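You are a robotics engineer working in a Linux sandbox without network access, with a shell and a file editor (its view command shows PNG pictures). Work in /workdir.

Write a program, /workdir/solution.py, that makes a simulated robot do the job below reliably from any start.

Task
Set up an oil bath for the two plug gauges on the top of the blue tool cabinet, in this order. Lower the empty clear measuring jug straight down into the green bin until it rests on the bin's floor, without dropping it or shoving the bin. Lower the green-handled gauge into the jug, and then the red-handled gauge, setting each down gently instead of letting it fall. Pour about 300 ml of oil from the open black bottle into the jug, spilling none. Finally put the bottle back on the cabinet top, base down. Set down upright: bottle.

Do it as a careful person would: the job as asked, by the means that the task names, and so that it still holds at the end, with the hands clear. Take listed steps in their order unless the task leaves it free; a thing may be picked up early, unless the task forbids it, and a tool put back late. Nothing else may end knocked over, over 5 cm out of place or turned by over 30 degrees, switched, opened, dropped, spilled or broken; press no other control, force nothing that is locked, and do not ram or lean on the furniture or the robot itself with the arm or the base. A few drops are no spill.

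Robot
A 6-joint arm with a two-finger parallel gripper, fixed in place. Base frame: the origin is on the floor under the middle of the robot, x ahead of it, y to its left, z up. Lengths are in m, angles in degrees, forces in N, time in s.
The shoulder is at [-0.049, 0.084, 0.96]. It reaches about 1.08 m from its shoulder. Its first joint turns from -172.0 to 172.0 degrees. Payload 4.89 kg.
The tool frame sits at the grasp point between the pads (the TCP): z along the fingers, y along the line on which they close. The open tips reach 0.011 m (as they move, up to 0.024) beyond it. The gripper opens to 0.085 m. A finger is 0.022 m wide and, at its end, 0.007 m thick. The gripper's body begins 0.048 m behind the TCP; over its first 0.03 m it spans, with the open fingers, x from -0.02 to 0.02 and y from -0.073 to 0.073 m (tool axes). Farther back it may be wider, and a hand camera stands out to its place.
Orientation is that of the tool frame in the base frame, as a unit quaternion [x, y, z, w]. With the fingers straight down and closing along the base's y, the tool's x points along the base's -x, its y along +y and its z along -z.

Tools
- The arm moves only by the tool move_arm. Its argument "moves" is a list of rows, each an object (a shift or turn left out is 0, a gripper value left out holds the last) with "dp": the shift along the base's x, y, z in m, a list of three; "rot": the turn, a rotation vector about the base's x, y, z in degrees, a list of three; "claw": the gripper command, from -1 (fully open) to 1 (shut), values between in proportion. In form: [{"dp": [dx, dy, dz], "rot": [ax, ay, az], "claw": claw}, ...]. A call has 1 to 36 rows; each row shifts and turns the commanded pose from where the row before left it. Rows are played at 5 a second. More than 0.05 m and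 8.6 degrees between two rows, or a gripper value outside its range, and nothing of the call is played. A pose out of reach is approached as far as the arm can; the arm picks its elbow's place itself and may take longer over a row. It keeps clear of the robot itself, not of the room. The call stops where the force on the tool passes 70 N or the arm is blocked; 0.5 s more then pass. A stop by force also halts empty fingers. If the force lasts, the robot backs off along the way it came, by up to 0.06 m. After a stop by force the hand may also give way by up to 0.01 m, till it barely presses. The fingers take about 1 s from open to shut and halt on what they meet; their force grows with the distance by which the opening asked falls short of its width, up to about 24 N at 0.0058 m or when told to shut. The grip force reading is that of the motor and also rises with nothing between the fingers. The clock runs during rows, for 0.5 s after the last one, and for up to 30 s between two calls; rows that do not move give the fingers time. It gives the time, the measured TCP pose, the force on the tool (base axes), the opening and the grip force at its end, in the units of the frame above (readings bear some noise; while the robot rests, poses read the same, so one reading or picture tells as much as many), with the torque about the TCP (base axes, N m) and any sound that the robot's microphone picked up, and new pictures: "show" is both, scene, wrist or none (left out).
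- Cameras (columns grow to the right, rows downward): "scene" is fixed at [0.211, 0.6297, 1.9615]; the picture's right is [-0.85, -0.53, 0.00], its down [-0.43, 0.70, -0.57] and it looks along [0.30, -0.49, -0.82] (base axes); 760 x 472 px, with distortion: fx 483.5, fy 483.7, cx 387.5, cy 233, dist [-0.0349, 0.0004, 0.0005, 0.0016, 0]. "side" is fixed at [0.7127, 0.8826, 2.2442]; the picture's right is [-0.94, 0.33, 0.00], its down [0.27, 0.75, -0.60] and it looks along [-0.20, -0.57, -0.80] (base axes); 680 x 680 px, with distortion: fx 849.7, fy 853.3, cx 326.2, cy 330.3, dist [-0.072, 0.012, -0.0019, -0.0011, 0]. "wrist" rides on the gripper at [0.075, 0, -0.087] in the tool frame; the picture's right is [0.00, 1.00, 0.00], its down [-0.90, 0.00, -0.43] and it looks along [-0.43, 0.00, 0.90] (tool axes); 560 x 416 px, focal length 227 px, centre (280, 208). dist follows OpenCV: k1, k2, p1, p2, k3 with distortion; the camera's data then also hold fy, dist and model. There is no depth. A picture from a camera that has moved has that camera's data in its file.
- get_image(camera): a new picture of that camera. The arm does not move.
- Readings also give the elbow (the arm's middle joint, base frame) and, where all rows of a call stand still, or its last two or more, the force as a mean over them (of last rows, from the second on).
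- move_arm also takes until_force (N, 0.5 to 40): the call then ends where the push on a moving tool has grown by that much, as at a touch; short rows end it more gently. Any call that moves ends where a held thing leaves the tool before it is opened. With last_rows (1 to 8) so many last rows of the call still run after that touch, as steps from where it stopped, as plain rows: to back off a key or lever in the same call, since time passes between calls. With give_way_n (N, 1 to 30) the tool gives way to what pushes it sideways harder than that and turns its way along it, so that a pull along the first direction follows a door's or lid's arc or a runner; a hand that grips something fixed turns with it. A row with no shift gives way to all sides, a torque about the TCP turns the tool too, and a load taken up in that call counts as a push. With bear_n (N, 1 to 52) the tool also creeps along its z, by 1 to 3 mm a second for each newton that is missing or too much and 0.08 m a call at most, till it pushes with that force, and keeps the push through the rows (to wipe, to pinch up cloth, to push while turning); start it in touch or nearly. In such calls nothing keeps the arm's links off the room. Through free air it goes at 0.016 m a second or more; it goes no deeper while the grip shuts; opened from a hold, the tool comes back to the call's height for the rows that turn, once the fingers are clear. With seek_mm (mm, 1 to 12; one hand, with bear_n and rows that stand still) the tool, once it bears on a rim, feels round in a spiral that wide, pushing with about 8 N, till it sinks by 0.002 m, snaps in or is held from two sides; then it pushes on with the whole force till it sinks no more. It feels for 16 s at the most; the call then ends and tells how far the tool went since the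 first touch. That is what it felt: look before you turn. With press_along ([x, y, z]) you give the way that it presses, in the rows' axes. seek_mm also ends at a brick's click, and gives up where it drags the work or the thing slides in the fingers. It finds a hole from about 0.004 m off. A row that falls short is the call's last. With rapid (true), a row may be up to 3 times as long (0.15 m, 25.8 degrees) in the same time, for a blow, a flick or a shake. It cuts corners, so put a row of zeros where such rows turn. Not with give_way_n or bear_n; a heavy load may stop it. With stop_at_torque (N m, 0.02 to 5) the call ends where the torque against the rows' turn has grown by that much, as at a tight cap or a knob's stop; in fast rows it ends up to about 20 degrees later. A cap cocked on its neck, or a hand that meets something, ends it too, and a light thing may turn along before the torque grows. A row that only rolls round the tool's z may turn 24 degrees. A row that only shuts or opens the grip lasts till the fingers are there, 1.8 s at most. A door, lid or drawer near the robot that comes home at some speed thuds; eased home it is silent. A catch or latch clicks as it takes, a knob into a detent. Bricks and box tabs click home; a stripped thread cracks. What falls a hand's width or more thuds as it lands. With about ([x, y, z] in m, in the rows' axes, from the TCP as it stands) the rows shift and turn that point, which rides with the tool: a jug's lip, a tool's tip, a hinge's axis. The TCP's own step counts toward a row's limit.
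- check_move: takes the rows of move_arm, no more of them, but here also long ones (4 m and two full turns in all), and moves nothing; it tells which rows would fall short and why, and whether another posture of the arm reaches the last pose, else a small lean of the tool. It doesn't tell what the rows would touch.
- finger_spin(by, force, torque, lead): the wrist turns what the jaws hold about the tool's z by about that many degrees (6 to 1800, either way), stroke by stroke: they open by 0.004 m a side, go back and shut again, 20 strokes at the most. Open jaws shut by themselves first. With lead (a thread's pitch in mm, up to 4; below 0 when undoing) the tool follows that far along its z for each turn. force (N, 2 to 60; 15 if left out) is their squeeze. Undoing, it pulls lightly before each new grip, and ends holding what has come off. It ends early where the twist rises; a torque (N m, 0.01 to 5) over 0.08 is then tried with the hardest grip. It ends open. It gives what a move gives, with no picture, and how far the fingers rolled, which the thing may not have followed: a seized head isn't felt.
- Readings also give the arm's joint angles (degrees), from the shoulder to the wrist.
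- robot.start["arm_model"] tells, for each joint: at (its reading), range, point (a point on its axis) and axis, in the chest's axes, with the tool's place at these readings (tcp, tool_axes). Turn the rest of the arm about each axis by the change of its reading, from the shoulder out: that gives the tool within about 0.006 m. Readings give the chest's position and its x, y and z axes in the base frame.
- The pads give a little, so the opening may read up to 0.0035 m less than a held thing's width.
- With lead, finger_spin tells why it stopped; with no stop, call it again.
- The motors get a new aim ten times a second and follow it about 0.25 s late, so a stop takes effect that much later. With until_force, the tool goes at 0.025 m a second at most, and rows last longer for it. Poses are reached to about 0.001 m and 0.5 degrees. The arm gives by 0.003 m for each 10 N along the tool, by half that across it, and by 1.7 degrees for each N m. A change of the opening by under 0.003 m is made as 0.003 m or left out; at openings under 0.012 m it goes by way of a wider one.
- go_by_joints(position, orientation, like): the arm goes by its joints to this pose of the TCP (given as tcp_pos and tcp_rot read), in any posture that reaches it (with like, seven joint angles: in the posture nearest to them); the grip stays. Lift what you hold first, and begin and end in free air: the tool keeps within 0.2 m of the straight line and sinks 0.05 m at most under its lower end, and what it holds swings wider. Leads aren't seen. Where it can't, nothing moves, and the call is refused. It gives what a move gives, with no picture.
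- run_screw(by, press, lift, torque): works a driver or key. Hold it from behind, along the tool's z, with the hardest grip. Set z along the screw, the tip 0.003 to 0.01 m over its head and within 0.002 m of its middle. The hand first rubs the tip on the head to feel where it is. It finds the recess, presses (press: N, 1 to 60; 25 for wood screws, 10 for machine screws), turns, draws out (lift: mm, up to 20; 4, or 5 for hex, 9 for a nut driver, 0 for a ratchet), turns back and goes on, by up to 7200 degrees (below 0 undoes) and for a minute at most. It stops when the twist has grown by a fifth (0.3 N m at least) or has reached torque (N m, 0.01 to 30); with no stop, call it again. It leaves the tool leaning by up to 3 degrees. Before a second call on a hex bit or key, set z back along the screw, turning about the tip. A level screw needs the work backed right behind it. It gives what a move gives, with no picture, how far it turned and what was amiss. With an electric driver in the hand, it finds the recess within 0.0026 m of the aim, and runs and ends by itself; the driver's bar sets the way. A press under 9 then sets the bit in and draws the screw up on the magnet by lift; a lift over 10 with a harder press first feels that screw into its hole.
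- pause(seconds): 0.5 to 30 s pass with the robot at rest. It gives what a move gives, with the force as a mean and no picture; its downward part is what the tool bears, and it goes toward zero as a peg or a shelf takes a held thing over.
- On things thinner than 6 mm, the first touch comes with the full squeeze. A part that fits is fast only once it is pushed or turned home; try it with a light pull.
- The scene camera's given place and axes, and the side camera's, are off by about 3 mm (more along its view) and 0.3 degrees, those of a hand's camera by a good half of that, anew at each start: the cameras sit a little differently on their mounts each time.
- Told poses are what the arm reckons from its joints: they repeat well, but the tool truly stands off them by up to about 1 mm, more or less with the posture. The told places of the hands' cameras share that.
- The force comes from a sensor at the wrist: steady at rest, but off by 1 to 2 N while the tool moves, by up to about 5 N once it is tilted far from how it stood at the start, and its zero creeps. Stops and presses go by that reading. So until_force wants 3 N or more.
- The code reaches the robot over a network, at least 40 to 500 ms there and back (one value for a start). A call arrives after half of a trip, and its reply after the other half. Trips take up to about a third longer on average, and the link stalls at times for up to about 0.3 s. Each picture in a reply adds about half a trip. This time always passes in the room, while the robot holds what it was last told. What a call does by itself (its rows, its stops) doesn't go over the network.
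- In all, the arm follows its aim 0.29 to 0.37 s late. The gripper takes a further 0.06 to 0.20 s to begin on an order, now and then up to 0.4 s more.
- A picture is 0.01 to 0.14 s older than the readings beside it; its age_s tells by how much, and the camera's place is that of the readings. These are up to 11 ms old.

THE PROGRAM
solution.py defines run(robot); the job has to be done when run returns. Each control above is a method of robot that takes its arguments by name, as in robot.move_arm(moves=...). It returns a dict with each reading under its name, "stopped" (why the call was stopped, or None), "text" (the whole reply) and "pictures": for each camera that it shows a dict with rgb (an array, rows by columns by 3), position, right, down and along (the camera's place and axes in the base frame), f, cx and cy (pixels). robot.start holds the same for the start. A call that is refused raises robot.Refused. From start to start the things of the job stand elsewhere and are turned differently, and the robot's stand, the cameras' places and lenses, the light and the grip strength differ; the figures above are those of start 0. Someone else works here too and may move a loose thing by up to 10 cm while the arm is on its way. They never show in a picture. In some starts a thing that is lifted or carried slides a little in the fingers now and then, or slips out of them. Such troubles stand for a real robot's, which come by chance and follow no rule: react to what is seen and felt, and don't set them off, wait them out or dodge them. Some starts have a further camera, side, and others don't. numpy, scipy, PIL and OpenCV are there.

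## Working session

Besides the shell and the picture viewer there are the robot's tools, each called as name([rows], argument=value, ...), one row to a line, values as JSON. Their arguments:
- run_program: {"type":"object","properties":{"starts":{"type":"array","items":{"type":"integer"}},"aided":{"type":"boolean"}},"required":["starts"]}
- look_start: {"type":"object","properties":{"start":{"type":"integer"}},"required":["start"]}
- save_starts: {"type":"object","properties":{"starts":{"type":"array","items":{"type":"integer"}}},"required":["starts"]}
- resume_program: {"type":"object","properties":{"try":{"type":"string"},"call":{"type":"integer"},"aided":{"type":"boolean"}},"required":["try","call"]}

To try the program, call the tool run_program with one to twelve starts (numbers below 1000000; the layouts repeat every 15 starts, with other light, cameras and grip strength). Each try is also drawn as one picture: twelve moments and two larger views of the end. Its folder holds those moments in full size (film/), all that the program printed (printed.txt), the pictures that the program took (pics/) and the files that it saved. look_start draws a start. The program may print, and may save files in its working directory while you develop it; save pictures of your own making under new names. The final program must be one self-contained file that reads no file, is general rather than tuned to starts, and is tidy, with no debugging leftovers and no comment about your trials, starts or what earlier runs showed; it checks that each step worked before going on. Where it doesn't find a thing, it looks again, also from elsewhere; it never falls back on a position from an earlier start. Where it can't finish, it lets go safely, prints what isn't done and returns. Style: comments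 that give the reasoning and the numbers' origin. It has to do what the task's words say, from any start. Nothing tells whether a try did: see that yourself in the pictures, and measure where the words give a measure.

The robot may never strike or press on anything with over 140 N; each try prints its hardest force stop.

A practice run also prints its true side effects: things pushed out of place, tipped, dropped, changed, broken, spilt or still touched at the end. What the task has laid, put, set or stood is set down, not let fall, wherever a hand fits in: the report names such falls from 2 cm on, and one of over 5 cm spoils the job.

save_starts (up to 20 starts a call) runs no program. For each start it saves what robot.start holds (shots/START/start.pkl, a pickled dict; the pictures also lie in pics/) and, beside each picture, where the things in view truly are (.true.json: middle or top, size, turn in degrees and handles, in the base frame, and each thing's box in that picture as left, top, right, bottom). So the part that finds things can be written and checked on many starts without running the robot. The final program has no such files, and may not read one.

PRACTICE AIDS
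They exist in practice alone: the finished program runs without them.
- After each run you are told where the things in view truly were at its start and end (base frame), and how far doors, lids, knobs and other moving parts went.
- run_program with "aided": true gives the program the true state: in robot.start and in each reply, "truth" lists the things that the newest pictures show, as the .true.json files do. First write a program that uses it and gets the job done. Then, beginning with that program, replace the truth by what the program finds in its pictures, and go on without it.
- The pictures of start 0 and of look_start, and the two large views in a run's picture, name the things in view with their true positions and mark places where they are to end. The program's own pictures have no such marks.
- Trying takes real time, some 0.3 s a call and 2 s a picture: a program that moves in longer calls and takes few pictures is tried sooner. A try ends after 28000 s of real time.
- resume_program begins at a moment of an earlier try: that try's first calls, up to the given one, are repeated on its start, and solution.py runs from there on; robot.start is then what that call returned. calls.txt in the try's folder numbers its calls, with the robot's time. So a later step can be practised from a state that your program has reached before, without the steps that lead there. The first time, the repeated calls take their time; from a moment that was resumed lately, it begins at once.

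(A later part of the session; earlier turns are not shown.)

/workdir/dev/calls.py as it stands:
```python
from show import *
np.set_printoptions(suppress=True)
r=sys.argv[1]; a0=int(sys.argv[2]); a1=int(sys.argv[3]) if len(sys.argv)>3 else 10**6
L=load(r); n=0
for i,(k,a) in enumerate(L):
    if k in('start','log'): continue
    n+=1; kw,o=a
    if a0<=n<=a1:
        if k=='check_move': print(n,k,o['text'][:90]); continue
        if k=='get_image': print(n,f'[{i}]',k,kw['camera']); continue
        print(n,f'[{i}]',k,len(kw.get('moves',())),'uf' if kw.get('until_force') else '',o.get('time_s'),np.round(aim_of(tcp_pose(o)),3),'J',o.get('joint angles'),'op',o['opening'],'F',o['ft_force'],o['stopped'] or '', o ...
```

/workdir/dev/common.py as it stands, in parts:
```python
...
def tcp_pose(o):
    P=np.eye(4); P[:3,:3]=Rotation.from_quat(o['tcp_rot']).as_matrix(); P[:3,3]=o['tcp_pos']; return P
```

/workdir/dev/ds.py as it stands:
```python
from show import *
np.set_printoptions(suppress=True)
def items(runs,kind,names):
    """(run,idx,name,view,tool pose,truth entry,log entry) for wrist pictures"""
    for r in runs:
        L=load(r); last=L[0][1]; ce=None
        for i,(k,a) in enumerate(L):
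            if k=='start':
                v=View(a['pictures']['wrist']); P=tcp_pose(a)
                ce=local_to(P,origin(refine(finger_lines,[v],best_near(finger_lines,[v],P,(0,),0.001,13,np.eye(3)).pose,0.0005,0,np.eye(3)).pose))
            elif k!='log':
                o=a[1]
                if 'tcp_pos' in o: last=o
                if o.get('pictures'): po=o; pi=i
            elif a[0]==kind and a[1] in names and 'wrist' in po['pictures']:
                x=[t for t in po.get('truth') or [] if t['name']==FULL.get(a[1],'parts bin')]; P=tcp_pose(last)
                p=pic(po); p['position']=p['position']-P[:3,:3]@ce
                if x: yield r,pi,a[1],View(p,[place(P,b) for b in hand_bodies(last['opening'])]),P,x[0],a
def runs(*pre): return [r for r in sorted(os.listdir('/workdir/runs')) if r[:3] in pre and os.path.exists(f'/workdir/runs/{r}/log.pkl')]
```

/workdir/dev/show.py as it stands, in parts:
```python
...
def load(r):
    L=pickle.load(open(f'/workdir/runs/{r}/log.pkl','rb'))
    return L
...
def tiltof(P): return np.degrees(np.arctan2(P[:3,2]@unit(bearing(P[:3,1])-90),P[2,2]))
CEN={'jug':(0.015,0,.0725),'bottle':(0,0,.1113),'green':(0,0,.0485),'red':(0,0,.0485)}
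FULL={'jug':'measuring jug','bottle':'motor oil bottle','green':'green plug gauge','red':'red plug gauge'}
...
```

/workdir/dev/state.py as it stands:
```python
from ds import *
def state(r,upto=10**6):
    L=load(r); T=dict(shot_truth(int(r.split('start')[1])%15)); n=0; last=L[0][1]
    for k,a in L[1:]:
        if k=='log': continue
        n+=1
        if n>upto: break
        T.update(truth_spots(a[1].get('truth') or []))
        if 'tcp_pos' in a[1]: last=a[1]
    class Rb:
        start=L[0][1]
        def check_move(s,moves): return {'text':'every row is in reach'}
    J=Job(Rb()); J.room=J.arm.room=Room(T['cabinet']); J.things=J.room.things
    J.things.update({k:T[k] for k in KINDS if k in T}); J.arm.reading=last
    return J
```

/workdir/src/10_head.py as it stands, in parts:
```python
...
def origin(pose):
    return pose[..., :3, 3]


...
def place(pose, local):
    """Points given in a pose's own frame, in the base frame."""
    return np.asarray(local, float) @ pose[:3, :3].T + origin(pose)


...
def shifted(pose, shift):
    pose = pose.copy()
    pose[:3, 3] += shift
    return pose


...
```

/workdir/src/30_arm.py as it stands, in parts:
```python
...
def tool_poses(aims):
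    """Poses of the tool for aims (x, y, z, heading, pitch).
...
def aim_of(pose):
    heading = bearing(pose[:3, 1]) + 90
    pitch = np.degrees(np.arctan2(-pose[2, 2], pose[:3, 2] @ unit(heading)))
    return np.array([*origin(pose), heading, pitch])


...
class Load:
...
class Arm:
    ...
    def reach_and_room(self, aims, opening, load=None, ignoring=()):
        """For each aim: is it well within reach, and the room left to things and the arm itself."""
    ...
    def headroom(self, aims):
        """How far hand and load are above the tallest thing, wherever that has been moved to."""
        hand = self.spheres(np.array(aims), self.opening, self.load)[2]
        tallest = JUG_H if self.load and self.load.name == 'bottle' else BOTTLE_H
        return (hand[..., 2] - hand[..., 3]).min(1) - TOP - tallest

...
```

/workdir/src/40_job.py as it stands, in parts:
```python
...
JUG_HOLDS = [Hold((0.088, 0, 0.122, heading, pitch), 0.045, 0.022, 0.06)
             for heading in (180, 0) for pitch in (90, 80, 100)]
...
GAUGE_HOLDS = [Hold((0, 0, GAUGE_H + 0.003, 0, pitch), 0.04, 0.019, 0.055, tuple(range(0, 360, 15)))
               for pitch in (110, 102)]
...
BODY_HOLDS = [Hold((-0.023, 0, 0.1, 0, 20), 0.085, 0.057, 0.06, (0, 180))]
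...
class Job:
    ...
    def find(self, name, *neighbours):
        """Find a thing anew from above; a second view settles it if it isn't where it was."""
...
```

run_program(starts=[2,3,5,6,7,8,9,10,11,12,13,14], aided=true)

```text
start 2: the program ran to its end; ended at 462 s after 345 calls; force stops 0; side effects: oil bottle tipped; picture: runs/020_start2/film.png
truly, at the start (base frame, m): measuring jug middle [0.531, 0.264, 1.032], turned 99.0 degrees; parts bin middle [0.651, -0.133, 1.022], turned 98.0 degrees; green plug gauge middle [0.804, 0.262, 1.008], turned 69.0 degrees; red plug gauge middle [0.853, 0.323, 1.008], turned 64.0 degrees; motor oil bottle middle [0.555, 0.09, 1.071], turned 134.0 degrees; tool cabinet top top [0.668, 0.07, 0.96], turned -90.0 degrees
truly, at the end (base frame, m): measuring jug middle [0.646, -0.134, 1.036], turned 8.0 degrees; parts bin middle [0.651, -0.133, 1.022], turned 98.0 degrees; green plug gauge middle [0.633, -0.158, 1.016], turned -13.0 degrees; red plug gauge middle [0.631, -0.112, 1.016], turned 158.0 degrees; motor oil bottle middle [0.662, -0.111, 1.172], turned -129.0 degrees; tool cabinet top top [0.668, 0.07, 0.96], turned -90.0 degrees; box of panel pins middle [0.512, -0.491, 1.398], turned -85.0 degrees; ink pad middle [0.73, 0.072, 0.968], turned -90.0 degrees; lid middle [0.83, 0.012, 0.971], turned -90.0 degrees
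truly, parts that move: top tool cabinet drawer slides from 0 (shut) to 375 (open) mm: 0 at the start, 0 to 0 on the way, 0 at the end; second tool cabinet drawer slides from 0 (shut) to 375 (open) mm: 0 at the start, 0 to 0 on the way, 0 at the end; third tool cabinet drawer slides from 0 (shut) to 375 (open) mm: 0 at the start, 0 to 0 on the way, 0 at the end
pouring the oil: the arm didn't get to its aim (fell short); trying again
putting the bottle back: no clear way was found for the oil bottle; trying again
putting the bottle back: no clear way was found for the oil bottle; trying again
putting the bottle back: no clear way was found for the oil bottle; trying again
putting the bottle back: no clear way was found for the oil bottle; trying again
putting the bottle back: no clear way was found for the oil bottle; trying again
Not done: putting the bottle back; checking the oil; topping up the oil; putting the bottle back

start 3: the program ran to its end; ended at 443 s after 263 calls; force stops 0; side effects: none; picture: runs/020_start3/film.png
truly, at the start (base frame, m): measuring jug middle [0.486, 0.288, 1.032], turned -117.0 degrees; parts bin middle [0.593, -0.15, 1.022], turned -90.0 degrees; green plug gauge middle [0.727, 0.318, 1.008], turned -45.0 degrees; red plug gauge middle [0.755, 0.228, 1.008], turned 148.0 degrees; motor oil bottle middle [0.652, -0.03, 1.071], turned 1.0 degrees; tool cabinet top top [0.618, 0.07, 0.96], turned -90.0 degrees
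truly, at the end (base frame, m): measuring jug middle [0.591, -0.15, 1.036], turned 179.0 degrees; parts bin middle [0.593, -0.15, 1.022], turned -90.0 degrees; green plug gauge middle [0.589, -0.134, 1.016], turned 102.0 degrees; red plug gauge middle [0.618, -0.166, 1.016], turned 97.0 degrees; motor oil bottle middle [0.537, 0.022, 1.071], turned -88.0 degrees; tool cabinet top top [0.618, 0.07, 0.96], turned -90.0 degrees; ink pad middle [0.703, 0.11, 0.968], turned -90.0 degrees; lid middle [0.803, 0.05, 0.971], turned -90.0 degrees; rubber stamp middle [0.703, 0.25, 0.999], turned -90.0 degrees; top tool cabinet drawer middle [0.516, 0.07, 0.863], slid to 0.0 (shut 0.0, open 0.375)
truly, parts that move: top tool cabinet drawer slides from 0 (shut) to 375 (open) mm: 0 at the start, 0 to 0 on the way, 0 at the end; second tool cabinet drawer slides from 0 (shut) to 375 (open) mm: 0 at the start, 0 to 0 on the way, 0 at the end; third tool cabinet drawer slides from 0 (shut) to 375 (open) mm: 0 at the start, 0 to 0 on the way, 0 at the end
Oil weighed out: 316 ml; by its level: 270 ml
Done, with about 316 ml of oil in the jug.

start 5: the program ran to its end; ended at 375 s after 215 calls; force stops 0; side effects: none; picture: runs/020_start5/film.png
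truly, at the start (base frame, m): measuring jug middle [0.505, 0.269, 1.032], turned 116.0 degrees; parts bin middle [0.587, -0.197, 1.022], turned -83.0 degrees; green plug gauge middle [0.786, 0.26, 1.008], turned 108.0 degrees; red plug gauge middle [0.763, 0.202, 1.008], turned 159.0 degrees; motor oil bottle middle [0.464, 0.091, 1.071], turned -161.0 degrees; tool cabinet top top [0.618, 0.02, 0.96], turned -90.0 degrees; box of panel pins middle [0.462, -0.541, 1.398], turned -85.0 degrees
truly, at the end (base frame, m): measuring jug middle [0.587, -0.195, 1.036], turned -171.0 degrees; parts bin middle [0.587, -0.197, 1.022], turned -83.0 degrees; green plug gauge middle [0.597, -0.168, 1.016], turned -172.0 degrees; red plug gauge middle [0.603, -0.212, 1.016], turned 65.0 degrees; motor oil bottle middle [0.468, 0.093, 1.071], turned -161.0 degrees; tool cabinet top top [0.618, 0.02, 0.96], turned -90.0 degrees; ink pad middle [0.68, 0.089, 0.968], turned -90.0 degrees; lid middle [0.78, 0.029, 0.971], turned -90.0 degrees; rubber stamp middle [0.68, 0.229, 0.999], turned -90.0 degrees; top tool cabinet drawer middle [0.516, 0.02, 0.863], slid to 0.0 (shut 0.0, open 0.375)
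truly, parts that move: top tool cabinet drawer slides from 0 (shut) to 375 (open) mm: 0 at the start, 0 to 0 on the way, 0 at the end; second tool cabinet drawer slides from 0 (shut) to 375 (open) mm: 0 at the start, 0 to 0 on the way, 0 at the end; third tool cabinet drawer slides from 0 (shut) to 375 (open) mm: 0 at the start, 0 to 0 on the way, 0 at the end
Oil weighed out: 314 ml; by its level: 329 ml
Done, with about 314 ml of oil in the jug.

start 6: the program ran to its end; ended at 386 s after 261 calls; force stops 0; side effects: none; picture: runs/020_start6/film.png
truly, at the start (base frame, m): measuring jug middle [0.496, 0.264, 1.032], turned -175.0 degrees; parts bin middle [0.687, -0.19, 1.022], turned 118.0 degrees; green plug gauge middle [0.803, 0.188, 1.008], turned 131.0 degrees; red plug gauge middle [0.76, 0.083, 1.008], turned 53.0 degrees; motor oil bottle middle [0.468, -0.089, 1.071], turned -41.0 degrees; tool cabinet top top [0.618, 0.02, 0.96], turned -90.0 degrees; box of panel pins middle [0.462, -0.541, 1.398], turned -85.0 degrees
truly, at the end (base frame, m): measuring jug middle [0.685, -0.191, 1.036], turned -154.0 degrees; parts bin middle [0.687, -0.19, 1.022], turned 118.0 degrees; green plug gauge middle [0.692, -0.163, 1.016], turned -126.0 degrees; red plug gauge middle [0.702, -0.203, 1.016], turned -27.0 degrees; motor oil bottle middle [0.506, -0.011, 1.071], turned -43.0 degrees; tool cabinet top top [0.618, 0.02, 0.96], turned -90.0 degrees; lid middle [0.723, 0.0, 0.971], turned -90.0 degrees; ink pad middle [0.623, 0.06, 0.968], turned -90.0 degrees; rubber stamp middle [0.623, 0.2, 0.999], turned -90.0 degrees; top tool cabinet drawer middle [0.516, 0.02, 0.863], slid to 0.0 (shut 0.0, open 0.375)
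truly, parts that move: top tool cabinet drawer slides from 0 (shut) to 375 (open) mm: 0 at the start, 0 to 0 on the way, 0 at the end; second tool cabinet drawer slides from 0 (shut) to 375 (open) mm: 0 at the start, 0 to 0 on the way, 0 at the end; third tool cabinet drawer slides from 0 (shut) to 375 (open) mm: 0 at the start, 0 to 0 on the way, 0 at the end
Oil weighed out: 311 ml; by its level: 280 ml
Done, with about 311 ml of oil in the jug.

start 7: the program ran to its end; ended at 124 s after 83 calls; force stops 0; side effects: none; picture: runs/020_start7/film.png
truly, at the start (base frame, m): measuring jug middle [0.505, 0.328, 1.032], turned 155.0 degrees; parts bin middle [0.587, -0.133, 1.022], turned -88.0 degrees; green plug gauge middle [0.732, 0.171, 1.008], turned -43.0 degrees; red plug gauge middle [0.716, 0.31, 1.008], turned -171.0 degrees; motor oil bottle middle [0.491, 0.047, 1.071], turned 143.0 degrees; tool cabinet top top [0.618, 0.07, 0.96], turned -90.0 degrees
truly, at the end (base frame, m): measuring jug middle [0.505, 0.328, 1.032], turned 155.0 degrees; parts bin middle [0.587, -0.133, 1.022], turned -88.0 degrees; green plug gauge middle [0.732, 0.171, 1.008], turned -43.0 degrees; red plug gauge middle [0.716, 0.31, 1.008], turned -171.0 degrees; motor oil bottle middle [0.491, 0.047, 1.071], turned 143.0 degrees; tool cabinet top top [0.618, 0.07, 0.96], turned -90.0 degrees; rubber stamp middle [0.68, 0.217, 0.999], turned -90.0 degrees; ink pad middle [0.68, 0.077, 0.968], turned -90.0 degrees; lid middle [0.78, 0.017, 0.971], turned -90.0 degrees; top tool cabinet drawer middle [0.516, 0.07, 0.863], slid to 0.0 (shut 0.0, open 0.375)
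truly, parts that move: top tool cabinet drawer slides from 0 (shut) to 375 (open) mm: 0 at the start, 0 to 0 on the way, 0 at the end; second tool cabinet drawer slides from 0 (shut) to 375 (open) mm: 0 at the start, 0 to 0 on the way, 0 at the end
lowering the jug into the bin: the fingers missed the measuring jug; trying again
lowering the jug into the bin: the fingers missed the measuring jug; trying again
lowering the jug into the bin: the fingers missed the measuring jug; trying again
lowering the jug into the bin: the fingers missed the measuring jug; trying again
lowering the jug into the bin: the fingers missed the measuring jug; trying again
Not done: lowering the jug into the bin; lowering the green gauge into the jug; lowering the red gauge into the jug; pouring the oil; putting the bottle back; checking the oil; topping up the oil; putting the bottle back

start 8: the program ran to its end; ended at 449 s after 272 calls; force stops 0; side effects: none; picture: runs/020_start8/film.png
truly, at the start (base frame, m): measuring jug middle [0.577, 0.251, 1.032], turned 161.0 degrees; parts bin middle [0.581, -0.208, 1.022], turned 97.0 degrees; green plug gauge middle [0.76, 0.322, 1.008], turned 38.0 degrees; red plug gauge middle [0.795, 0.191, 1.008], turned -117.0 degrees; motor oil bottle middle [0.531, -0.041, 1.071], turned 171.0 degrees; tool cabinet top top [0.618, 0.02, 0.96], turned -90.0 degrees
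truly, at the end (base frame, m): measuring jug middle [0.581, -0.208, 1.036], turned 8.0 degrees; parts bin middle [0.581, -0.208, 1.022], turned 97.0 degrees; green plug gauge middle [0.565, -0.187, 1.016], turned 129.0 degrees; red plug gauge middle [0.57, -0.232, 1.016], turned 165.0 degrees; motor oil bottle middle [0.555, 0.043, 1.071], turned 151.0 degrees; tool cabinet top top [0.618, 0.02, 0.96], turned -90.0 degrees; ink pad middle [0.71, 0.06, 0.968], turned -90.0 degrees; rubber stamp middle [0.71, 0.2, 0.999], turned -90.0 degrees; lid middle [0.81, 0.0, 0.971], turned -90.0 degrees; top tool cabinet drawer middle [0.516, 0.02, 0.863], slid to 0.0 (shut 0.0, open 0.375)
truly, parts that move: top tool cabinet drawer slides from 0 (shut) to 375 (open) mm: 0 at the start, 0 to 0 on the way, 0 at the end; second tool cabinet drawer slides from 0 (shut) to 375 (open) mm: 0 at the start, 0 to 0 on the way, 0 at the end; third tool cabinet drawer slides from 0 (shut) to 375 (open) mm: 0 at the start, 0 to 0 on the way, 0 at the end
Oil weighed out: 308 ml; by its level: 327 ml
Done, with about 308 ml of oil in the jug.

start 9: the program ran to its end; ended at 337 s after 223 calls; force stops 0; side effects: none; picture: runs/020_start9/film.png
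truly, at the start (base frame, m): measuring jug middle [0.535, 0.306, 1.032], turned -90.0 degrees; parts bin middle [0.693, -0.107, 1.022], turned 87.0 degrees; green plug gauge middle [0.802, 0.232, 1.008], turned 51.0 degrees; red plug gauge middle [0.773, 0.357, 1.008], turned -1.0 degrees; motor oil bottle middle [0.486, 0.159, 1.071], turned -161.0 degrees; tool cabinet top top [0.618, 0.07, 0.96], turned -90.0 degrees; box of panel pins middle [0.462, -0.491, 1.398], turned -85.0 degrees
truly, at the end (base frame, m): measuring jug middle [0.689, -0.104, 1.036], turned -5.0 degrees; parts bin middle [0.693, -0.107, 1.022], turned 87.0 degrees; green plug gauge middle [0.673, -0.123, 1.016], turned -44.0 degrees; red plug gauge middle [0.677, -0.078, 1.016], turned 83.0 degrees; motor oil bottle middle [0.487, 0.158, 1.071], turned -160.0 degrees; tool cabinet top top [0.618, 0.07, 0.96], turned -90.0 degrees; ink pad middle [0.68, 0.137, 0.968], turned -90.0 degrees; lid middle [0.78, 0.077, 0.971], turned -90.0 degrees; rubber stamp middle [0.68, 0.277, 0.999], turned -90.0 degrees; top tool cabinet drawer middle [0.516, 0.07, 0.863], slid to 0.0 (shut 0.0, open 0.375)
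truly, parts that move: top tool cabinet drawer slides from 0 (shut) to 375 (open) mm: 0 at the start, 0 to 0 on the way, 0 at the end; second tool cabinet drawer slides from 0 (shut) to 375 (open) mm: 0 at the start, 0 to 0 on the way, 0 at the end; third tool cabinet drawer slides from 0 (shut) to 375 (open) mm: 0 at the start, 0 to 0 on the way, 0 at the end
Oil weighed out: 290 ml; by its level: 282 ml
Done, with about 290 ml of oil in the jug.

start 10: the program ran to its end; ended at 449 s after 261 calls; force stops 0; side effects: none; picture: runs/020_start10/film.png
truly, at the start (base frame, m): measuring jug middle [0.481, 0.238, 1.032], turned -35.0 degrees; parts bin middle [0.582, -0.089, 1.022], turned -101.0 degrees; green plug gauge middle [0.8, 0.238, 1.008], turned -159.0 degrees; red plug gauge middle [0.816, 0.34, 1.008], turned -103.0 degrees; motor oil bottle middle [0.51, 0.068, 1.071], turned 0.0 degrees; tool cabinet top top [0.618, 0.07, 0.96], turned -90.0 degrees
truly, at the end (base frame, m): measuring jug middle [0.572, -0.087, 1.036], turned 169.0 degrees; parts bin middle [0.582, -0.089, 1.022], turned -101.0 degrees; green plug gauge middle [0.592, -0.068, 1.016], turned -72.0 degrees; red plug gauge middle [0.579, -0.107, 1.016], turned 160.0 degrees; motor oil bottle middle [0.482, 0.146, 1.071], turned -166.0 degrees; tool cabinet top top [0.618, 0.07, 0.96], turned -90.0 degrees; ink pad middle [0.68, 0.128, 0.968], turned -90.0 degrees; rubber stamp middle [0.68, 0.268, 0.999], turned -90.0 degrees; lid middle [0.78, 0.068, 0.971], turned -90.0 degrees; top tool cabinet drawer middle [0.516, 0.07, 0.863], slid to 0.0 (shut 0.0, open 0.375)
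truly, parts that move: top tool cabinet drawer slides from 0 (shut) to 375 (open) mm: 0 at the start, 0 to 0 on the way, 0 at the end; second tool cabinet drawer slides from 0 (shut) to 375 (open) mm: 0 at the start, 0 to 0 on the way, 0 at the end; third tool cabinet drawer slides from 0 (shut) to 375 (open) mm: 0 at the start, 0 to 0 on the way, 0 at the end
Oil weighed out: 311 ml; by its level: 296 ml
Done, with about 311 ml of oil in the jug.

start 11: the program ran to its end; ended at 435 s after 222 calls; force stops 0; side effects: none; picture: runs/020_start11/film.png
truly, at the start (base frame, m): measuring jug middle [0.476, 0.281, 1.032], turned 32.0 degrees; parts bin middle [0.56, -0.129, 1.022], turned 88.0 degrees; green plug gauge middle [0.693, 0.329, 1.008], turned -49.0 degrees; red plug gauge middle [0.771, 0.201, 1.008], turned -110.0 degrees; motor oil bottle middle [0.438, 0.095, 1.071], turned 156.0 degrees; tool cabinet top top [0.568, 0.07, 0.96], turned -90.0 degrees; box of panel pins middle [0.412, -0.491, 1.398], turned -85.0 degrees
truly, at the end (base frame, m): measuring jug middle [0.555, -0.131, 1.036], turned 0.0 degrees; parts bin middle [0.56, -0.129, 1.022], turned 88.0 degrees; green plug gauge middle [0.541, -0.152, 1.016], turned -140.0 degrees; red plug gauge middle [0.541, -0.107, 1.016], turned -20.0 degrees; motor oil bottle middle [0.44, 0.094, 1.071], turned 155.0 degrees; tool cabinet top top [0.568, 0.07, 0.96], turned -90.0 degrees; ink pad middle [0.63, 0.079, 0.968], turned -90.0 degrees; rubber stamp middle [0.63, 0.219, 0.999], turned -90.0 degrees; lid middle [0.73, 0.019, 0.971], turned -90.0 degrees; top tool cabinet drawer middle [0.466, 0.07, 0.863], slid to 0.0 (shut 0.0, open 0.375)
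truly, parts that move: top tool cabinet drawer slides from 0 (shut) to 375 (open) mm: 0 at the start, 0 to 0 on the way, 0 at the end; second tool cabinet drawer slides from 0 (shut) to 375 (open) mm: 0 at the start, 0 to 0 on the way, 0 at the end; third tool cabinet drawer slides from 0 (shut) to 375 (open) mm: 0 at the start, 0 to 0 on the way, 0 at the end
lowering the jug into the bin: the measuring jug is not where it was; trying again
Oil weighed out: 311 ml; by its level: 364 ml
Done, with about 311 ml of oil in the jug.

start 12: the program ran to its end; ended at 247 s after 289 calls; force stops 0; side effects: none; picture: runs/020_start12/film.png
truly, at the start (base frame, m): measuring jug middle [0.466, 0.281, 1.032], turned 3.0 degrees; parts bin middle [0.472, -0.13, 1.022], turned 94.0 degrees; green plug gauge middle [0.584, 0.385, 1.008], turned -71.0 degrees; red plug gauge middle [0.705, 0.366, 1.008], turned 177.0 degrees; motor oil bottle middle [0.431, 0.04, 1.071], turned 60.0 degrees; tool cabinet top top [0.568, 0.07, 0.96], turned -90.0 degrees
truly, at the end (base frame, m): measuring jug middle [0.47, -0.13, 1.036], turned 4.0 degrees; parts bin middle [0.472, -0.13, 1.022], turned 94.0 degrees; green plug gauge middle [0.452, -0.152, 1.016], turned -172.0 degrees; red plug gauge middle [0.462, -0.107, 1.016], turned -106.0 degrees; motor oil bottle middle [0.432, 0.042, 1.071], turned 60.0 degrees; tool cabinet top top [0.568, 0.07, 0.96], turned -90.0 degrees; ink pad middle [0.658, 0.11, 0.968], turned -90.0 degrees; rubber stamp middle [0.658, 0.25, 0.999], turned -90.0 degrees; top tool cabinet drawer middle [0.466, 0.07, 0.863], slid to 0.0 (shut 0.0, open 0.375); lid middle [0.758, 0.05, 0.971], turned -90.0 degrees
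truly, parts that move: top tool cabinet drawer slides from 0 (shut) to 375 (open) mm: 0 at the start, 0 to 0 on the way, 0 at the end; second tool cabinet drawer slides from 0 (shut) to 375 (open) mm: 0 at the start, 0 to 0 on the way, 0 at the end; third tool cabinet drawer slides from 0 (shut) to 375 (open) mm: 0 at the start, 0 to 0 on the way, 0 at the end
pouring the oil: the measuring jug was not found; trying again
pouring the oil: the measuring jug was not found; trying again
pouring the oil: the measuring jug was not found; trying again
pouring the oil: the measuring jug was not found; trying again
pouring the oil: the measuring jug was not found; trying again
Not done: pouring the oil; putting the bottle back; checking the oil; topping up the oil; putting the bottle back

start 13: the program ran to its end; ended at 415 s after 241 calls; force stops 0; side effects: none; picture: runs/020_start13/film.png
truly, at the start (base frame, m): measuring jug middle [0.461, 0.307, 1.032], turned -105.0 degrees; parts bin middle [0.664, -0.069, 1.022], turned 3.0 degrees; green plug gauge middle [0.81, 0.285, 1.008], turned -135.0 degrees; red plug gauge middle [0.628, 0.333, 1.008], turned 6.0 degrees; motor oil bottle middle [0.453, 0.024, 1.071], turned 95.0 degrees; tool cabinet top top [0.618, 0.12, 0.96], turned -90.0 degrees
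truly, at the end (base frame, m): measuring jug middle [0.664, -0.066, 1.036], turned -88.0 degrees; parts bin middle [0.664, -0.069, 1.022], turned 3.0 degrees; green plug gauge middle [0.641, -0.051, 1.016], turned 35.0 degrees; red plug gauge middle [0.685, -0.055, 1.016], turned -1.0 degrees; motor oil bottle middle [0.452, 0.027, 1.071], turned 95.0 degrees; tool cabinet top top [0.618, 0.12, 0.96], turned -90.0 degrees; ink pad middle [0.68, 0.121, 0.968], turned -90.0 degrees; rubber stamp middle [0.68, 0.261, 0.999], turned -90.0 degrees; lid middle [0.78, 0.061, 0.971], turned -90.0 degrees; top tool cabinet drawer middle [0.516, 0.12, 0.863], slid to 0.0 (shut 0.0, open 0.375)
truly, parts that move: top tool cabinet drawer slides from 0 (shut) to 375 (open) mm: 0 at the start, 0 to 0 on the way, 0 at the end; second tool cabinet drawer slides from 0 (shut) to 375 (open) mm: 0 at the start, 0 to 0 on the way, 0 at the end; third tool cabinet drawer slides from 0 (shut) to 375 (open) mm: 0 at the start, 0 to 0 on the way, 0 at the end
lowering the jug into the bin: the measuring jug is not where it was; trying again
Oil weighed out: 302 ml; by its level: 286 ml
Done, with about 302 ml of oil in the jug.

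start 14: the program ran to its end; ended at 116 s after 79 calls; force stops 0; side effects: oil bottle tipped; spilled 228 ml or g; spilled 228 ml, and the words allow no drop; jug was dropped, not set down; something was spilt; picture: runs/020_start14/film.png
truly, at the start (base frame, m): measuring jug middle [0.173, 0.535, 1.032], turned 135.0 degrees; parts bin middle [0.535, 0.427, 1.022], turned -43.0 degrees; green plug gauge middle [0.447, 0.741, 1.008], turned 45.0 degrees; red plug gauge middle [0.52, 0.702, 1.008], turned -117.0 degrees; motor oil bottle middle [0.336, 0.463, 1.071], turned -46.0 degrees; tool cabinet top top [0.423, 0.522, 0.96], turned -45.0 degrees
truly, at the end (base frame, m): measuring jug middle [-1.076, 0.49, 0.048], turned -169.0 degrees; parts bin middle [0.541, 0.421, 1.022], turned -42.0 degrees; green plug gauge middle [0.447, 0.741, 1.008], turned 45.0 degrees; red plug gauge middle [0.52, 0.702, 1.008], turned -117.0 degrees; motor oil bottle middle [0.417, 0.536, 1.002], turned -48.0 degrees; tool cabinet top top [0.423, 0.522, 0.96], turned -45.0 degrees; ink pad middle [0.461, 0.621, 0.968], turned -43.0 degrees; lid middle [0.57, 0.641, 0.971], turned -45.0 degrees; rubber stamp middle [0.358, 0.711, 0.999], turned -45.0 degrees; top tool cabinet drawer middle [0.35, 0.45, 0.863], slid to 0.0 (shut 0.0, open 0.375)
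truly, parts that move: top tool cabinet drawer slides from 0 (shut) to 375 (open) mm: 0 at the start, 0 to 0 on the way, 0 at the end; second tool cabinet drawer slides from 0 (shut) to 375 (open) mm: 0 at the start, 0 to 0 on the way, 0 at the end
lowering the jug into the bin: the measuring jug did not come to rest at the right height; trying again
lowering the jug into the bin: the measuring jug did not come to rest at the right height; trying again
lowering the jug into the bin: no clear way was found for the measuring jug; trying again
lowering the jug into the bin: no clear way was found; trying again
lowering the jug into the bin: no clear way was found; trying again
Not done: lowering the jug into the bin; lowering the green gauge into the jug; lowering the red gauge into the jug; pouring the oil; putting the bottle back; checking the oil; topping up the oil; putting the bottle back
```

```bash
cd /workdir; python dev/show.py sgtr 020_start14 | cut -c1-130; python dev/calls.py 020_start14 28 | grep -v -e get_image -e 'every row' | cut -c1-190 | head -32
```

```text
== 020_start14
15 [16] w sight jug 0.43/0.43 moved 1 jug(+0.6 +0.1 -3.2)
19 [21] w sight jug 0.40/0.49 moved 1 jug(+0.1 +0.6 -0.2)
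21 [24] w sight jug 0.28/0.37 moved 1 jug(-0.4 +0.1 -1.2)
26 [30] grip jug 0.34 tilt -0.1 nominal -0.1 d [ 1. -1.  2.] true 0 [-1. -1.  2.]
29 [34] grip jug 0.25 tilt -26.8 nominal 0.2 d [ 22.  22. -30.] true 31 [6. 3. 8.]
29 [34] w sight bin 0.51/0.51 moved 2 bin(+1.4 -0.6 +0.1)
32 [39] s sight bottle 0.08/0.32 moved 150 bot(-62.5 -223.0 +0.8)
32 [39] s sight bin 0.56/0.56 moved 5 bin(+1.7 -5.4 +0.1)
33 [42] grip jug 0.44 tilt 55.9 nominal 26.9 d [-11. -11.  61.] true 5 [ -7.  -6. 108.]
33 [42] w sight bin 0.55/0.55 moved 3 bin(-1.3 -0.9 +0.1)
35 65.7 touch jug True [-0.0006 -0.0006  0.1503  0.185  -0.0553] [0.5, -1.5, 1.2]
39 [51] grip jug 0.22 tilt -56.0 nominal -29.0 d [ 32. -32. -11.] true 61 [ 2. -1.  9.]
39 [51] w sight bin 0.38/0.38 moved 1 bin(-1.3 -2.1 -0.2)
42 [56] s sight bottle 0.10/0.32 moved 149 bot(-64.1 -221.3 -1.7)
42 [56] s sight bin 0.56/0.56 moved 4 bin(+1.7 -5.1 +0.1)
43 [59] grip jug 0.39 tilt 55.9 nominal 26.9 d [-10. -10.  62.] true 6 [ -5.  -4. 110.]
43 [59] w sight bin 0.54/0.54 moved 2 bin(-1.3 -0.6 -0.2)
45 89.2 touch jug True [0.0001 0.0004 0.1468 0.1005 0.0987] [-0.7, -1.8, -1.5]
49 [68] grip jug 0.20 tilt -52.7 nominal -28.7 d [ 20. -20. -25.] true 65 [-14.  14.  -3.]
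49 [68] w sight bin 0.37/0.37 moved 2 bin(-1.3 -2.1 -0.2)
28 [33] move_arm 23  48.3 [  0.569   0.382   1.33  224.773  89.807] J [24.8, 31.1, 0.0, 19.6, 50.5, 90.3, -19.9] op 0.022 F [-0.1, -0.2, -1.9]  
31 [38] move_arm 27  55.8 [ 0.485  0.373  1.244 47.136 63.053] J [22.9, -6.0, 0.0, 90.8, 109.7, 79.4, 158.1] op 0.022 F [0.5, 0.6, -2.0]  
34 [45] move_arm 28 uf 64.4 [  0.477   0.366   1.222  47.135 118.625] J [30.7, 28.9, 0.0, 38.8, 40.1, 97.8, 165.6] op 0.022 F [0.0, -1.8, -0.9]  
35 [46] move_arm 26 uf 65.7 [  0.477   0.366   1.218  47.247 118.945] J [30.7, 28.9, 0.0, 39.4, 40.3, 97.9, 165.5] op 0.022 F [0.5, -1.5, 1.2] stopped in row 3: the force on the tool changed
36 [48] move_arm 1  66.7 [  0.478   0.366   1.223  46.612 119.007] J [30.6, 29.5, 0.0, 37.7, 39.2, 97.7, 165.9] op 0.022 F [-0.2, -1.4, -1.0]  
38 [50] move_arm 16  71.3 [  0.373   0.503   1.322 134.663 119.045] J [56.3, 24.9, 0.0, 34.5, 52.9, 118.4, 103.2] op 0.022 F [0.8, -0.4, -1.6]  
41 [55] move_arm 20  77.7 [ 0.485  0.372  1.246 46.863 63.1  ] J [22.9, -6.1, 0.0, 90.6, 109.4, 79.6, 158.3] op 0.022 F [0.3, 0.7, -2.7]  
44 [62] move_arm 28 uf 87.7 [  0.477   0.366   1.224  46.891 118.869] J [30.8, 29.4, 0.0, 37.6, 39.2, 97.8, 165.9] op 0.022 F [-0.3, -1.7, -1.0]  
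45 [63] move_arm 27 uf 89.2 [  0.477   0.366   1.216  46.913 119.099] J [30.8, 28.8, 0.0, 40.0, 40.7, 97.9, 165.9] op 0.022 F [-0.7, -1.8, -1.5] stopped in row 4: the force on the tool chang
46 [65] move_arm 1  90.2 [  0.477   0.366   1.224  46.889 118.681] J [30.7, 29.1, 0.0, 38.2, 39.5, 97.5, 165.6] op 0.022 F [0.1, -1.5, -1.8]  
48 [67] move_arm 16  94.7 [  0.374   0.501   1.324 134.683 118.652] J [56.0, 24.7, 0.0, 34.5, 53.1, 118.0, 102.8] op 0.022 F [0.7, -0.5, -1.7]  
50 check_move would fall short: row 2, 3, 4 (row 2: joint 3 at its end (1 is at the shoulder); short by 
51 check_move would fall short: row 2, 3 (row 2: joint 3 at its end (1 is at the shoulder); short by 0.0
52 check_move would fall short: row 2, 3, 4 (row 2: joint 3 at its end (1 is at the shoulder); short by 
53 check_move would fall short: row 2, 3, 4 (row 2: joint 3 at its end (1 is at the shoulder); short by 
54 check_move would fall short: row 2, 3 (row 2: joint 3 at its end (1 is at the shoulder); short by 0.0
55 check_move would fall short: row 2, 3, 4 (row 2: joint 3 at its end (1 is at the shoulder); short by 
56 check_move would fall short: row 2, 3 (row 2: joint 3 at its end (1 is at the shoulder); short by 0.0
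57 check_move would fall short: row 2, 3, 4 (row 2: joint 3 at its end (1 is at the shoulder); short by 
58 check_move would fall short: row 2, 3 (row 2: joint 3 at its end (1 is at the shoulder); short by 0.0
59 check_move would fall short: row 2, 3 (row 2: joint 3 at its end (1 is at the shoulder); short by 0.0
60 check_move would fall short: row 2, 3, 4, 6 (row 2: joint 3 at its end (1 is at the shoulder); short 
61 check_move would fall short: row 2, 3, 4, 5, 6, 7, 8, 9, 10, 12 (row 2: joint 3 at its end (1 is at t
62 check_move would fall short: row 2, 3, 4 (row 2: joint 3 at its end (1 is at the shoulder); short by 
63 check_move would fall short: row 2, 3 (row 2: joint 3 at its end (1 is at the shoulder); short by 0.0
64 check_move would fall short: row 2, 3, 4 (row 2: joint 3 at its end (1 is at the shoulder); short by 
65 check_move would fall short: row 2, 3, 4 (row 2: joint 3 at its end (1 is at the shoulder); short by 
66 check_move would fall short: row 2, 3 (row 2: joint 3 at its end (1 is at the shoulder); short by 0.0
67 check_move would fall short: row 2, 3, 4 (row 2: joint 3 at its end (1 is at the shoulder); short by 
68 check_move would fall short: row 2, 3 (row 2: joint 3 at its end (1 is at the shoulder); short by 0.0
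69 check_move would fall short: row 2, 3, 4 (row 2: joint 3 at its end (1 is at the shoulder); short by 
70 check_move would fall short: row 2, 3 (row 2: joint 3 at its end (1 is at the shoulder); short by 0.0
```

View /workdir/runs/020_start14/film.png

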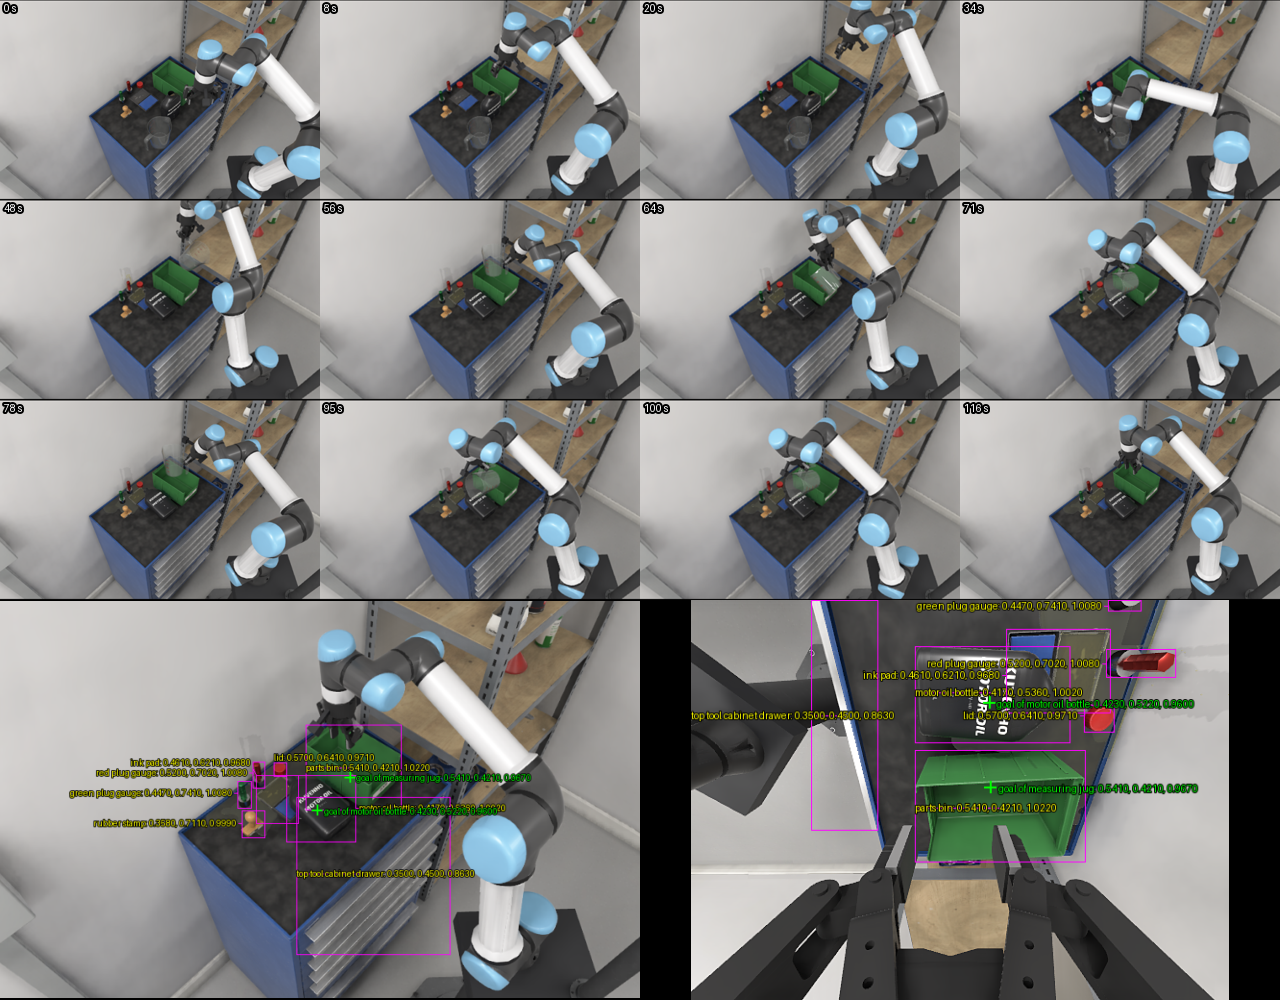

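```bash
cd /workdir; cat > dev/path.py <<'E'
from state import *
r,n,name=sys.argv[1],int(sys.argv[2]),sys.argv[3]
J=state(r,n-1); L=[(k,a) for k,a in load(r) if k not in('log','start')]
hold={'jug':JUG_HOLDS[0],'bottle':BODY_HOLDS[0],'green':GAUGE_HOLDS[0],'red':GAUGE_HOLDS[0]}.get(name)
ld=Load(name,np.linalg.inv(tool_poses(hold.aim)),.02) if hold else None
P=J.arm.pose; aims=[]
for row in L[n-1][1][0]['moves']:
    P=shifted(P,row['dp']); P[:3,:3]=Rotation.from_rotvec(row['rot'],degrees=True).as_matrix()@P[:3,:3]; aims.append(aim_of(P))
J.arm.load=ld
ok,room=J.arm.reach_and_room(aims,J.arm.opening,ld); h=J.arm.headroom(aims)
for a,o,c,hh in zip(aims,ok,room,h): print(np.round(a,3),o,'%.3f %.3f'%(c,hh))
print({k:np.round(origin(v),3) for k,v in J.things.items()})
E
python dev/path.py 020_start14 28 jug;  python dev/calls.py 020_start14 22 28 | cut -c1-150; ls runs/020_start14/film
```

```text
[  0.125   0.59    1.122 -47.797  90.105] True 0.015 -0.174
[  0.125   0.59    1.156 -47.797  90.105] True 0.049 -0.139
[  0.125   0.59    1.191 -47.797  90.105] True 0.050 -0.104
[  0.125   0.59    1.226 -47.797  90.105] True 0.055 -0.069
[  0.125   0.59    1.261 -47.797  90.105] True 0.056 -0.035
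[  0.125   0.59    1.295 -47.797  90.105] True 0.071 0.000
[  0.125   0.59    1.33  -47.797  90.105] True 0.095 0.035
[  0.154   0.576   1.33  -53.623  90.105] True 0.075 0.035
[  0.184   0.562   1.33  -59.449  90.105] True 0.052 0.035
[  0.214   0.548   1.33  -65.275  90.105] True 0.034 0.035
[  0.243   0.534   1.33  -71.101  90.105] True 0.026 0.035
[  0.273   0.521   1.33  -76.927  90.105] True 0.026 0.035
[  0.303   0.507   1.33  -82.753  90.105] True 0.026 0.035
[  0.332   0.493   1.33  -88.579  90.105] True 0.026 0.035
[  0.362   0.479   1.33  265.595  90.105] True 0.028 0.035
[  0.391   0.465   1.33  259.769  90.105] True 0.039 0.035
[  0.421   0.451   1.33  253.943  90.105] True 0.056 0.035
[  0.451   0.437   1.33  248.117  90.105] True 0.074 0.035
[  0.48    0.423   1.33  242.291  90.105] True 0.088 0.035
[  0.51    0.409   1.33  236.465  90.105] True 0.100 0.035
[  0.54    0.395   1.33  230.639  90.105] True 0.099 0.035
[  0.569   0.381   1.33  224.813  90.105] True 0.077 0.035
[  0.569   0.381   1.33  224.813  90.105] True 0.077 0.035
{'bin': array([0.535, 0.427, 0.96 ]), 'jug': array([0.185, 0.526, 0.999]), 'bottle': array([0.336, 0.463, 0.96 ]), 'green': array([0.447, 0.741, 0.96 ]), 'red': array([0.52 , 0.702, 0.96 ]), 'stamp': array([0.358, 0.711, 0.96 ])}
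22 [26] move_arm 1 uf 35.4 [  0.125   0.59    1.142 -48.157  90.314] J [70.5, 11.8, 0.0, 77.0, 88.7, 89.6, -61.2] op 0.0452 F [-0.2, -0.3, 0.4]  
23 [27] move_arm 13 uf 38.9 [  0.125   0.59    1.082 -48.262  89.942] J [70.7, 12.1, 0.0, 85.4, 97.7, 90.1, -61.0] op 0.0452 F [0.0, -0.6, -0.1]  
24 [28] move_arm 2  40.5 [  0.125   0.59    1.082 -48.262  90.047] J [70.7, 12.1, 0.0, 85.4, 97.7, 90.1, -61.0] op 0.022 F [-0.2, -0.5, 0.2]  
25 [29] move_arm 4  42.1 [  0.125   0.59    1.122 -47.797  90.105] J [70.7, 11.8, 0.0, 80.0, 91.7, 89.9, -61.6] op 0.022 F [0.3, -0.4, -1.9]  
26 [30] get_image wrist
27 check_move every row is in reach
28 [33] move_arm 23  48.3 [  0.569   0.382   1.33  224.773  89.807] J [24.8, 31.1, 0.0, 19.6, 50.5, 90.3, -19.9] op 0.022 F [-0.1, -0.2, -1.9]  
00_0s.png
01_8s.png
02_20s.png
03_34s.png
04_48s.png
05_56s.png
06_64s.png
07_71s.png
08_78s.png
09_95s.png
10_100s.png
11_116s.png
```

```bash
cd /workdir; cat > dev/slides.py <<'E'
from show import *
# true place of the held thing in the tool frame at each grip look
for r in sys.argv[1:]:
    L=load(r); raw={}; out=[]; prev=None; n=0
    for k,a in L:
        if k=='start': continue
        if k!='log':
            n+=1; raw={x['name']:x for x in a[1].get('truth') or []} or raw
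            if 'tcp_rot' in a[1]: P=tcp_pose(a[1])
        elif a[0]=='grip' and FULL[a[1]] in raw:
            x=raw[FULL[a[1]]]; nm,f,q,last=a[1:]; d=(np.array(x['centre'])-place(last,CEN[nm]))@P[:3,:3]*1e3; dt=x['tilt']-abs(tiltof(last))
            if prev is None or prev[0]!=nm: prev=(nm,d,dt); out.append(f'\n  {nm} {n}: {np.round(d[[0,2]])} {dt:.0f}')
            elif np.abs(d-prev[1]).max()>3.5 or abs(dt-prev[2])>3.5: prev=(nm,d,dt); out.append(f'-> {n}: {np.round(d[[0,2]])} {dt:.0f} (fit {np.linalg.norm(place(f,CEN[nm])-x["centre"])*1e3:.0f})')
    s=' '.join(out); print(r,*[l for l in s.split('\n') if '->' in l or max(map(abs,map(float,l[l.find('[')+1:l.find(']')].split()))) > 6] if True else '',sep=' |') if False else print(r,*[l for l in s.split('\n') if '->' in l],sep=' |')
E
python dev/slides.py $(ls runs | grep 020_) | cut -c1-420
```

```text
020_start10 |  jug 26: [1. 1.] 1 -> 29: [-2.  6.] 5 (fit 3) -> 33: [-2.  6.] -1 (fit 2)  |  bottle 131: [-1.  6.] -0 -> 160: [-0. -1.] 1 (fit 2) -> 173: [-0. -2.] -11 (fit 3)
020_start11 |  bottle 129: [-1. -3.] -0 -> 144: [-1. -4.] -6 (fit 3)
020_start12
020_start13
020_start14 |  jug 26: [1. 0.] -0 -> 29: [-25.  38.] 31 (fit 10) -> 33: [-27.  38.] -22 (fit 108) -> 39: [-28.  39.] 32 (fit 9) -> 43: [-28.  39.] -21 (fit 110) -> 49: [-33.  42.] 36 (fit 20)
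020_start2 |  bottle 133: [-1.  0.] -0 -> 137: [-4.  6.] -3 (fit 2) -> 177: [-1.  0.] -0 (fit 6) -> 181: [-4.  6.] -3 (fit 6) -> 205: [-0.  1.] 1 (fit 4)
020_start3 |  bottle 129: [1. 6.] -0 -> 136: [-3.  6.] -2 (fit 4) -> 156: [-1. -5.] 1 (fit 6)
020_start5
020_start6 |  bottle 126: [-1.  6.] -0 -> 130: [-6.  6.] -3 (fit 5) -> 154: [-0. -0.] -0 (fit 4)
020_start7
020_start8 |  bottle 125: [-1.  6.] 1 -> 129: [-6.  6.] -4 (fit 3) -> 152: [-2. -2.] -0 (fit 1)
020_start9
```

```bash
cd /workdir; python dev/show.py sgtr 020_start7 | cut -c1-130 | head -12; python dev/calls.py 020_start7 16 30 | grep -v -e get_image -e 'every row' | cut -c1-190; python dev/show.py s 020_start11 020_start13 | cut -c1-100 | grep -e == -e jug | awk '/==/{c=0} c++<7'
```

```text
== 020_start7
15 [16] w sight jug 0.37/0.38 moved 2 jug(-0.4 +0.9 -179.0)
19 [21] w sight jug 0.36/0.37 moved 1 jug(-1.2 +0.9 -179.0)
21 [24] w sight jug 0.24/0.25 moved 1 jug(-0.0 +0.6 -179.0)
29 [33] w sight jug 0.37/0.40 moved 1 jug(-0.8 +1.3 +177.5)
33 [38] w sight jug 0.35/0.35 moved 1 jug(-1.2 +0.9 +177.5)
35 [41] w sight jug 0.25/0.29 moved 1 jug(+0.2 +0.8 -135.5)
43 [50] w sight jug 0.37/0.39 moved 1 jug(-0.4 +1.3 +179.0)
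47 [55] w sight jug 0.35/0.42 moved 1 jug(-1.2 +0.9 +179.0)
49 [58] w sight jug 0.25/0.27 moved 1 jug(-0.0 +0.6 +179.0)
57 [67] w sight jug 0.37/0.39 moved 1 jug(-0.8 +1.3 -179.8)
61 [72] w sight jug 0.35/0.36 moved 1 jug(-1.2 +0.9 -179.8)
16 [18] move_arm 2  23.9 [  0.501   0.281   1.253 179.893  97.796] J [18.9, -0.3, 0.0, 76.3, 83.4, 92.4, 18.8] op 0.0452 F [-0.1, 0.2, 0.3]  
18 [20] move_arm 7  26.1 [  0.6     0.287   1.208 155.987  90.224] J [15.3, 15.2, 0.0, 63.2, 78.6, 90.1, 39.3] op 0.0452 F [0.3, 0.5, 0.9]  
20 [23] move_arm 14 uf 30.0 [  0.598   0.287   1.142 156.099  89.935] J [15.4, 14.2, 0.0, 74.1, 88.0, 90.2, 39.3] op 0.0452 F [0.1, 0.2, 0.6]  
22 [26] move_arm 1 uf 31.3 [  0.599   0.286   1.142 156.098  89.905] J [15.1, 14.0, 0.0, 74.4, 88.6, 89.6, 39.0] op 0.0452 F [-0.8, 0.2, 0.1]  
23 [27] move_arm 12 uf 34.4 [  0.599   0.286   1.082 156.099  89.935] J [15.4, 14.7, 0.0, 82.2, 96.7, 90.1, 39.3] op 0.0452 F [-0.1, 0.4, 0.3]  
24 [28] move_arm 2  36.2 [  0.599   0.286   1.082 155.763  89.936] J [15.4, 14.6, 0.0, 82.2, 96.7, 90.1, 39.7] op 0.0 F [-0.3, 0.3, 0.9]  
25 [29] move_arm 2  38.0 [  0.599   0.286   1.082 155.763  89.936] J [15.4, 14.6, 0.0, 82.2, 96.7, 90.1, 39.7] op 0.0445 F [-0.4, 0.4, 0.8]  
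26 [30] move_arm 7  40.1 [  0.598   0.286   1.142 156.235  90.313] J [15.3, 13.8, 0.0, 74.7, 88.8, 90.1, 39.1] op 0.0445 F [0.1, 0.4, 0.0]  
28 [32] move_arm 9  42.7 [  0.501   0.279   1.253 179.421  97.91 ] J [18.7, -0.5, 0.0, 76.5, 83.4, 92.7, 19.1] op 0.0445 F [-0.2, 0.0, 0.0]  
30 [35] move_arm 2  44.3 [  0.501   0.279   1.253 179.421  97.796] J [18.7, -0.4, 0.0, 76.4, 83.3, 92.6, 19.2] op 0.0445 F [-0.1, 0.2, 0.3]  
== 020_start11
15 [16] w sight jug 0.52/0.52 moved 0 jug(+1.5 +0.5 +0.6)
19 [21] w sight jug 0.55/0.55 moved 2 jug(+0.0 +0.1 +0.6)
21 [24] w sight jug 0.09/0.25 moved 64 jug(+0.8 -1.6 -0.4)
24 [28] w sight jug 0.07/0.55 moved 63 jug(+1.1 +0.3 -2.4)
27 [32] w sight jug 0.53/0.53 moved 0 jug(+1.1 +0.3 -2.4)
31 [37] w sight jug 0.52/0.56 moved 1 jug(-0.0 +0.3 -2.4)
== 020_start13
15 [16] w sight jug 0.62/0.61 moved 0 jug(-0.1 -0.7 +2.1)
19 [21] w sight jug 0.57/0.57 moved 0 jug(-0.1 -0.3 +2.1)
21 [24] w sight jug 0.47/0.47 moved 1 jug(+0.7 -0.3 +2.1)
23 [27] w sight jug 0.09/0.35 moved 93 jug(-0.5 +0.4 -2.9)
26 [31] w sight jug 0.49/0.57 moved 1 jug(-0.5 -0.6 +2.1)
30 [36] w sight jug 0.55/0.55 moved 1 jug(-0.5 +0.6 +2.1)
```

```bash
cd /workdir; cat dev/ov.py | head -30; python dev/ov.py 020_start7 16 21 24
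```

```text
# ov.py run idx... : pictures with the logged fits that follow them
from show import *
r=sys.argv[1]; ims=[]; cache={}
for a in sys.argv[2:]:
    if '_' in a: r=a; continue
    L=cache.setdefault(r,None) or cache.__setitem__(r,load(r)) or cache[r]
    i=int(a); o=L[i][1][1]; p=pic(o,list(o['pictures'])[0]); v=View(p); items=[]
    for k,x in L[i+1:]:
        if k!='log': break
        if x[0]=='grip': items.append((KINDS[x[1]].model,x[2]))
        if x[0]=='sight':
            f=x[3] if x[3]['total']>(1.15 if x[0]=='sight' else 1.2)*x[2]['total'] else x[2]
            items.append((KINDS[x[1]].model,f['pose']))
    ims.append(cv2.resize(overlay(p,v,items,2),(896,666),interpolation=cv2.INTER_AREA))
if len(ims)%2 and len(ims)>1: ims.append(ims[0]*0)
cv2.imwrite('dev/m.png',np.vstack([np.hstack(ims[i:i+2]) for i in range(0,len(ims),2)])[...,::-1])
```

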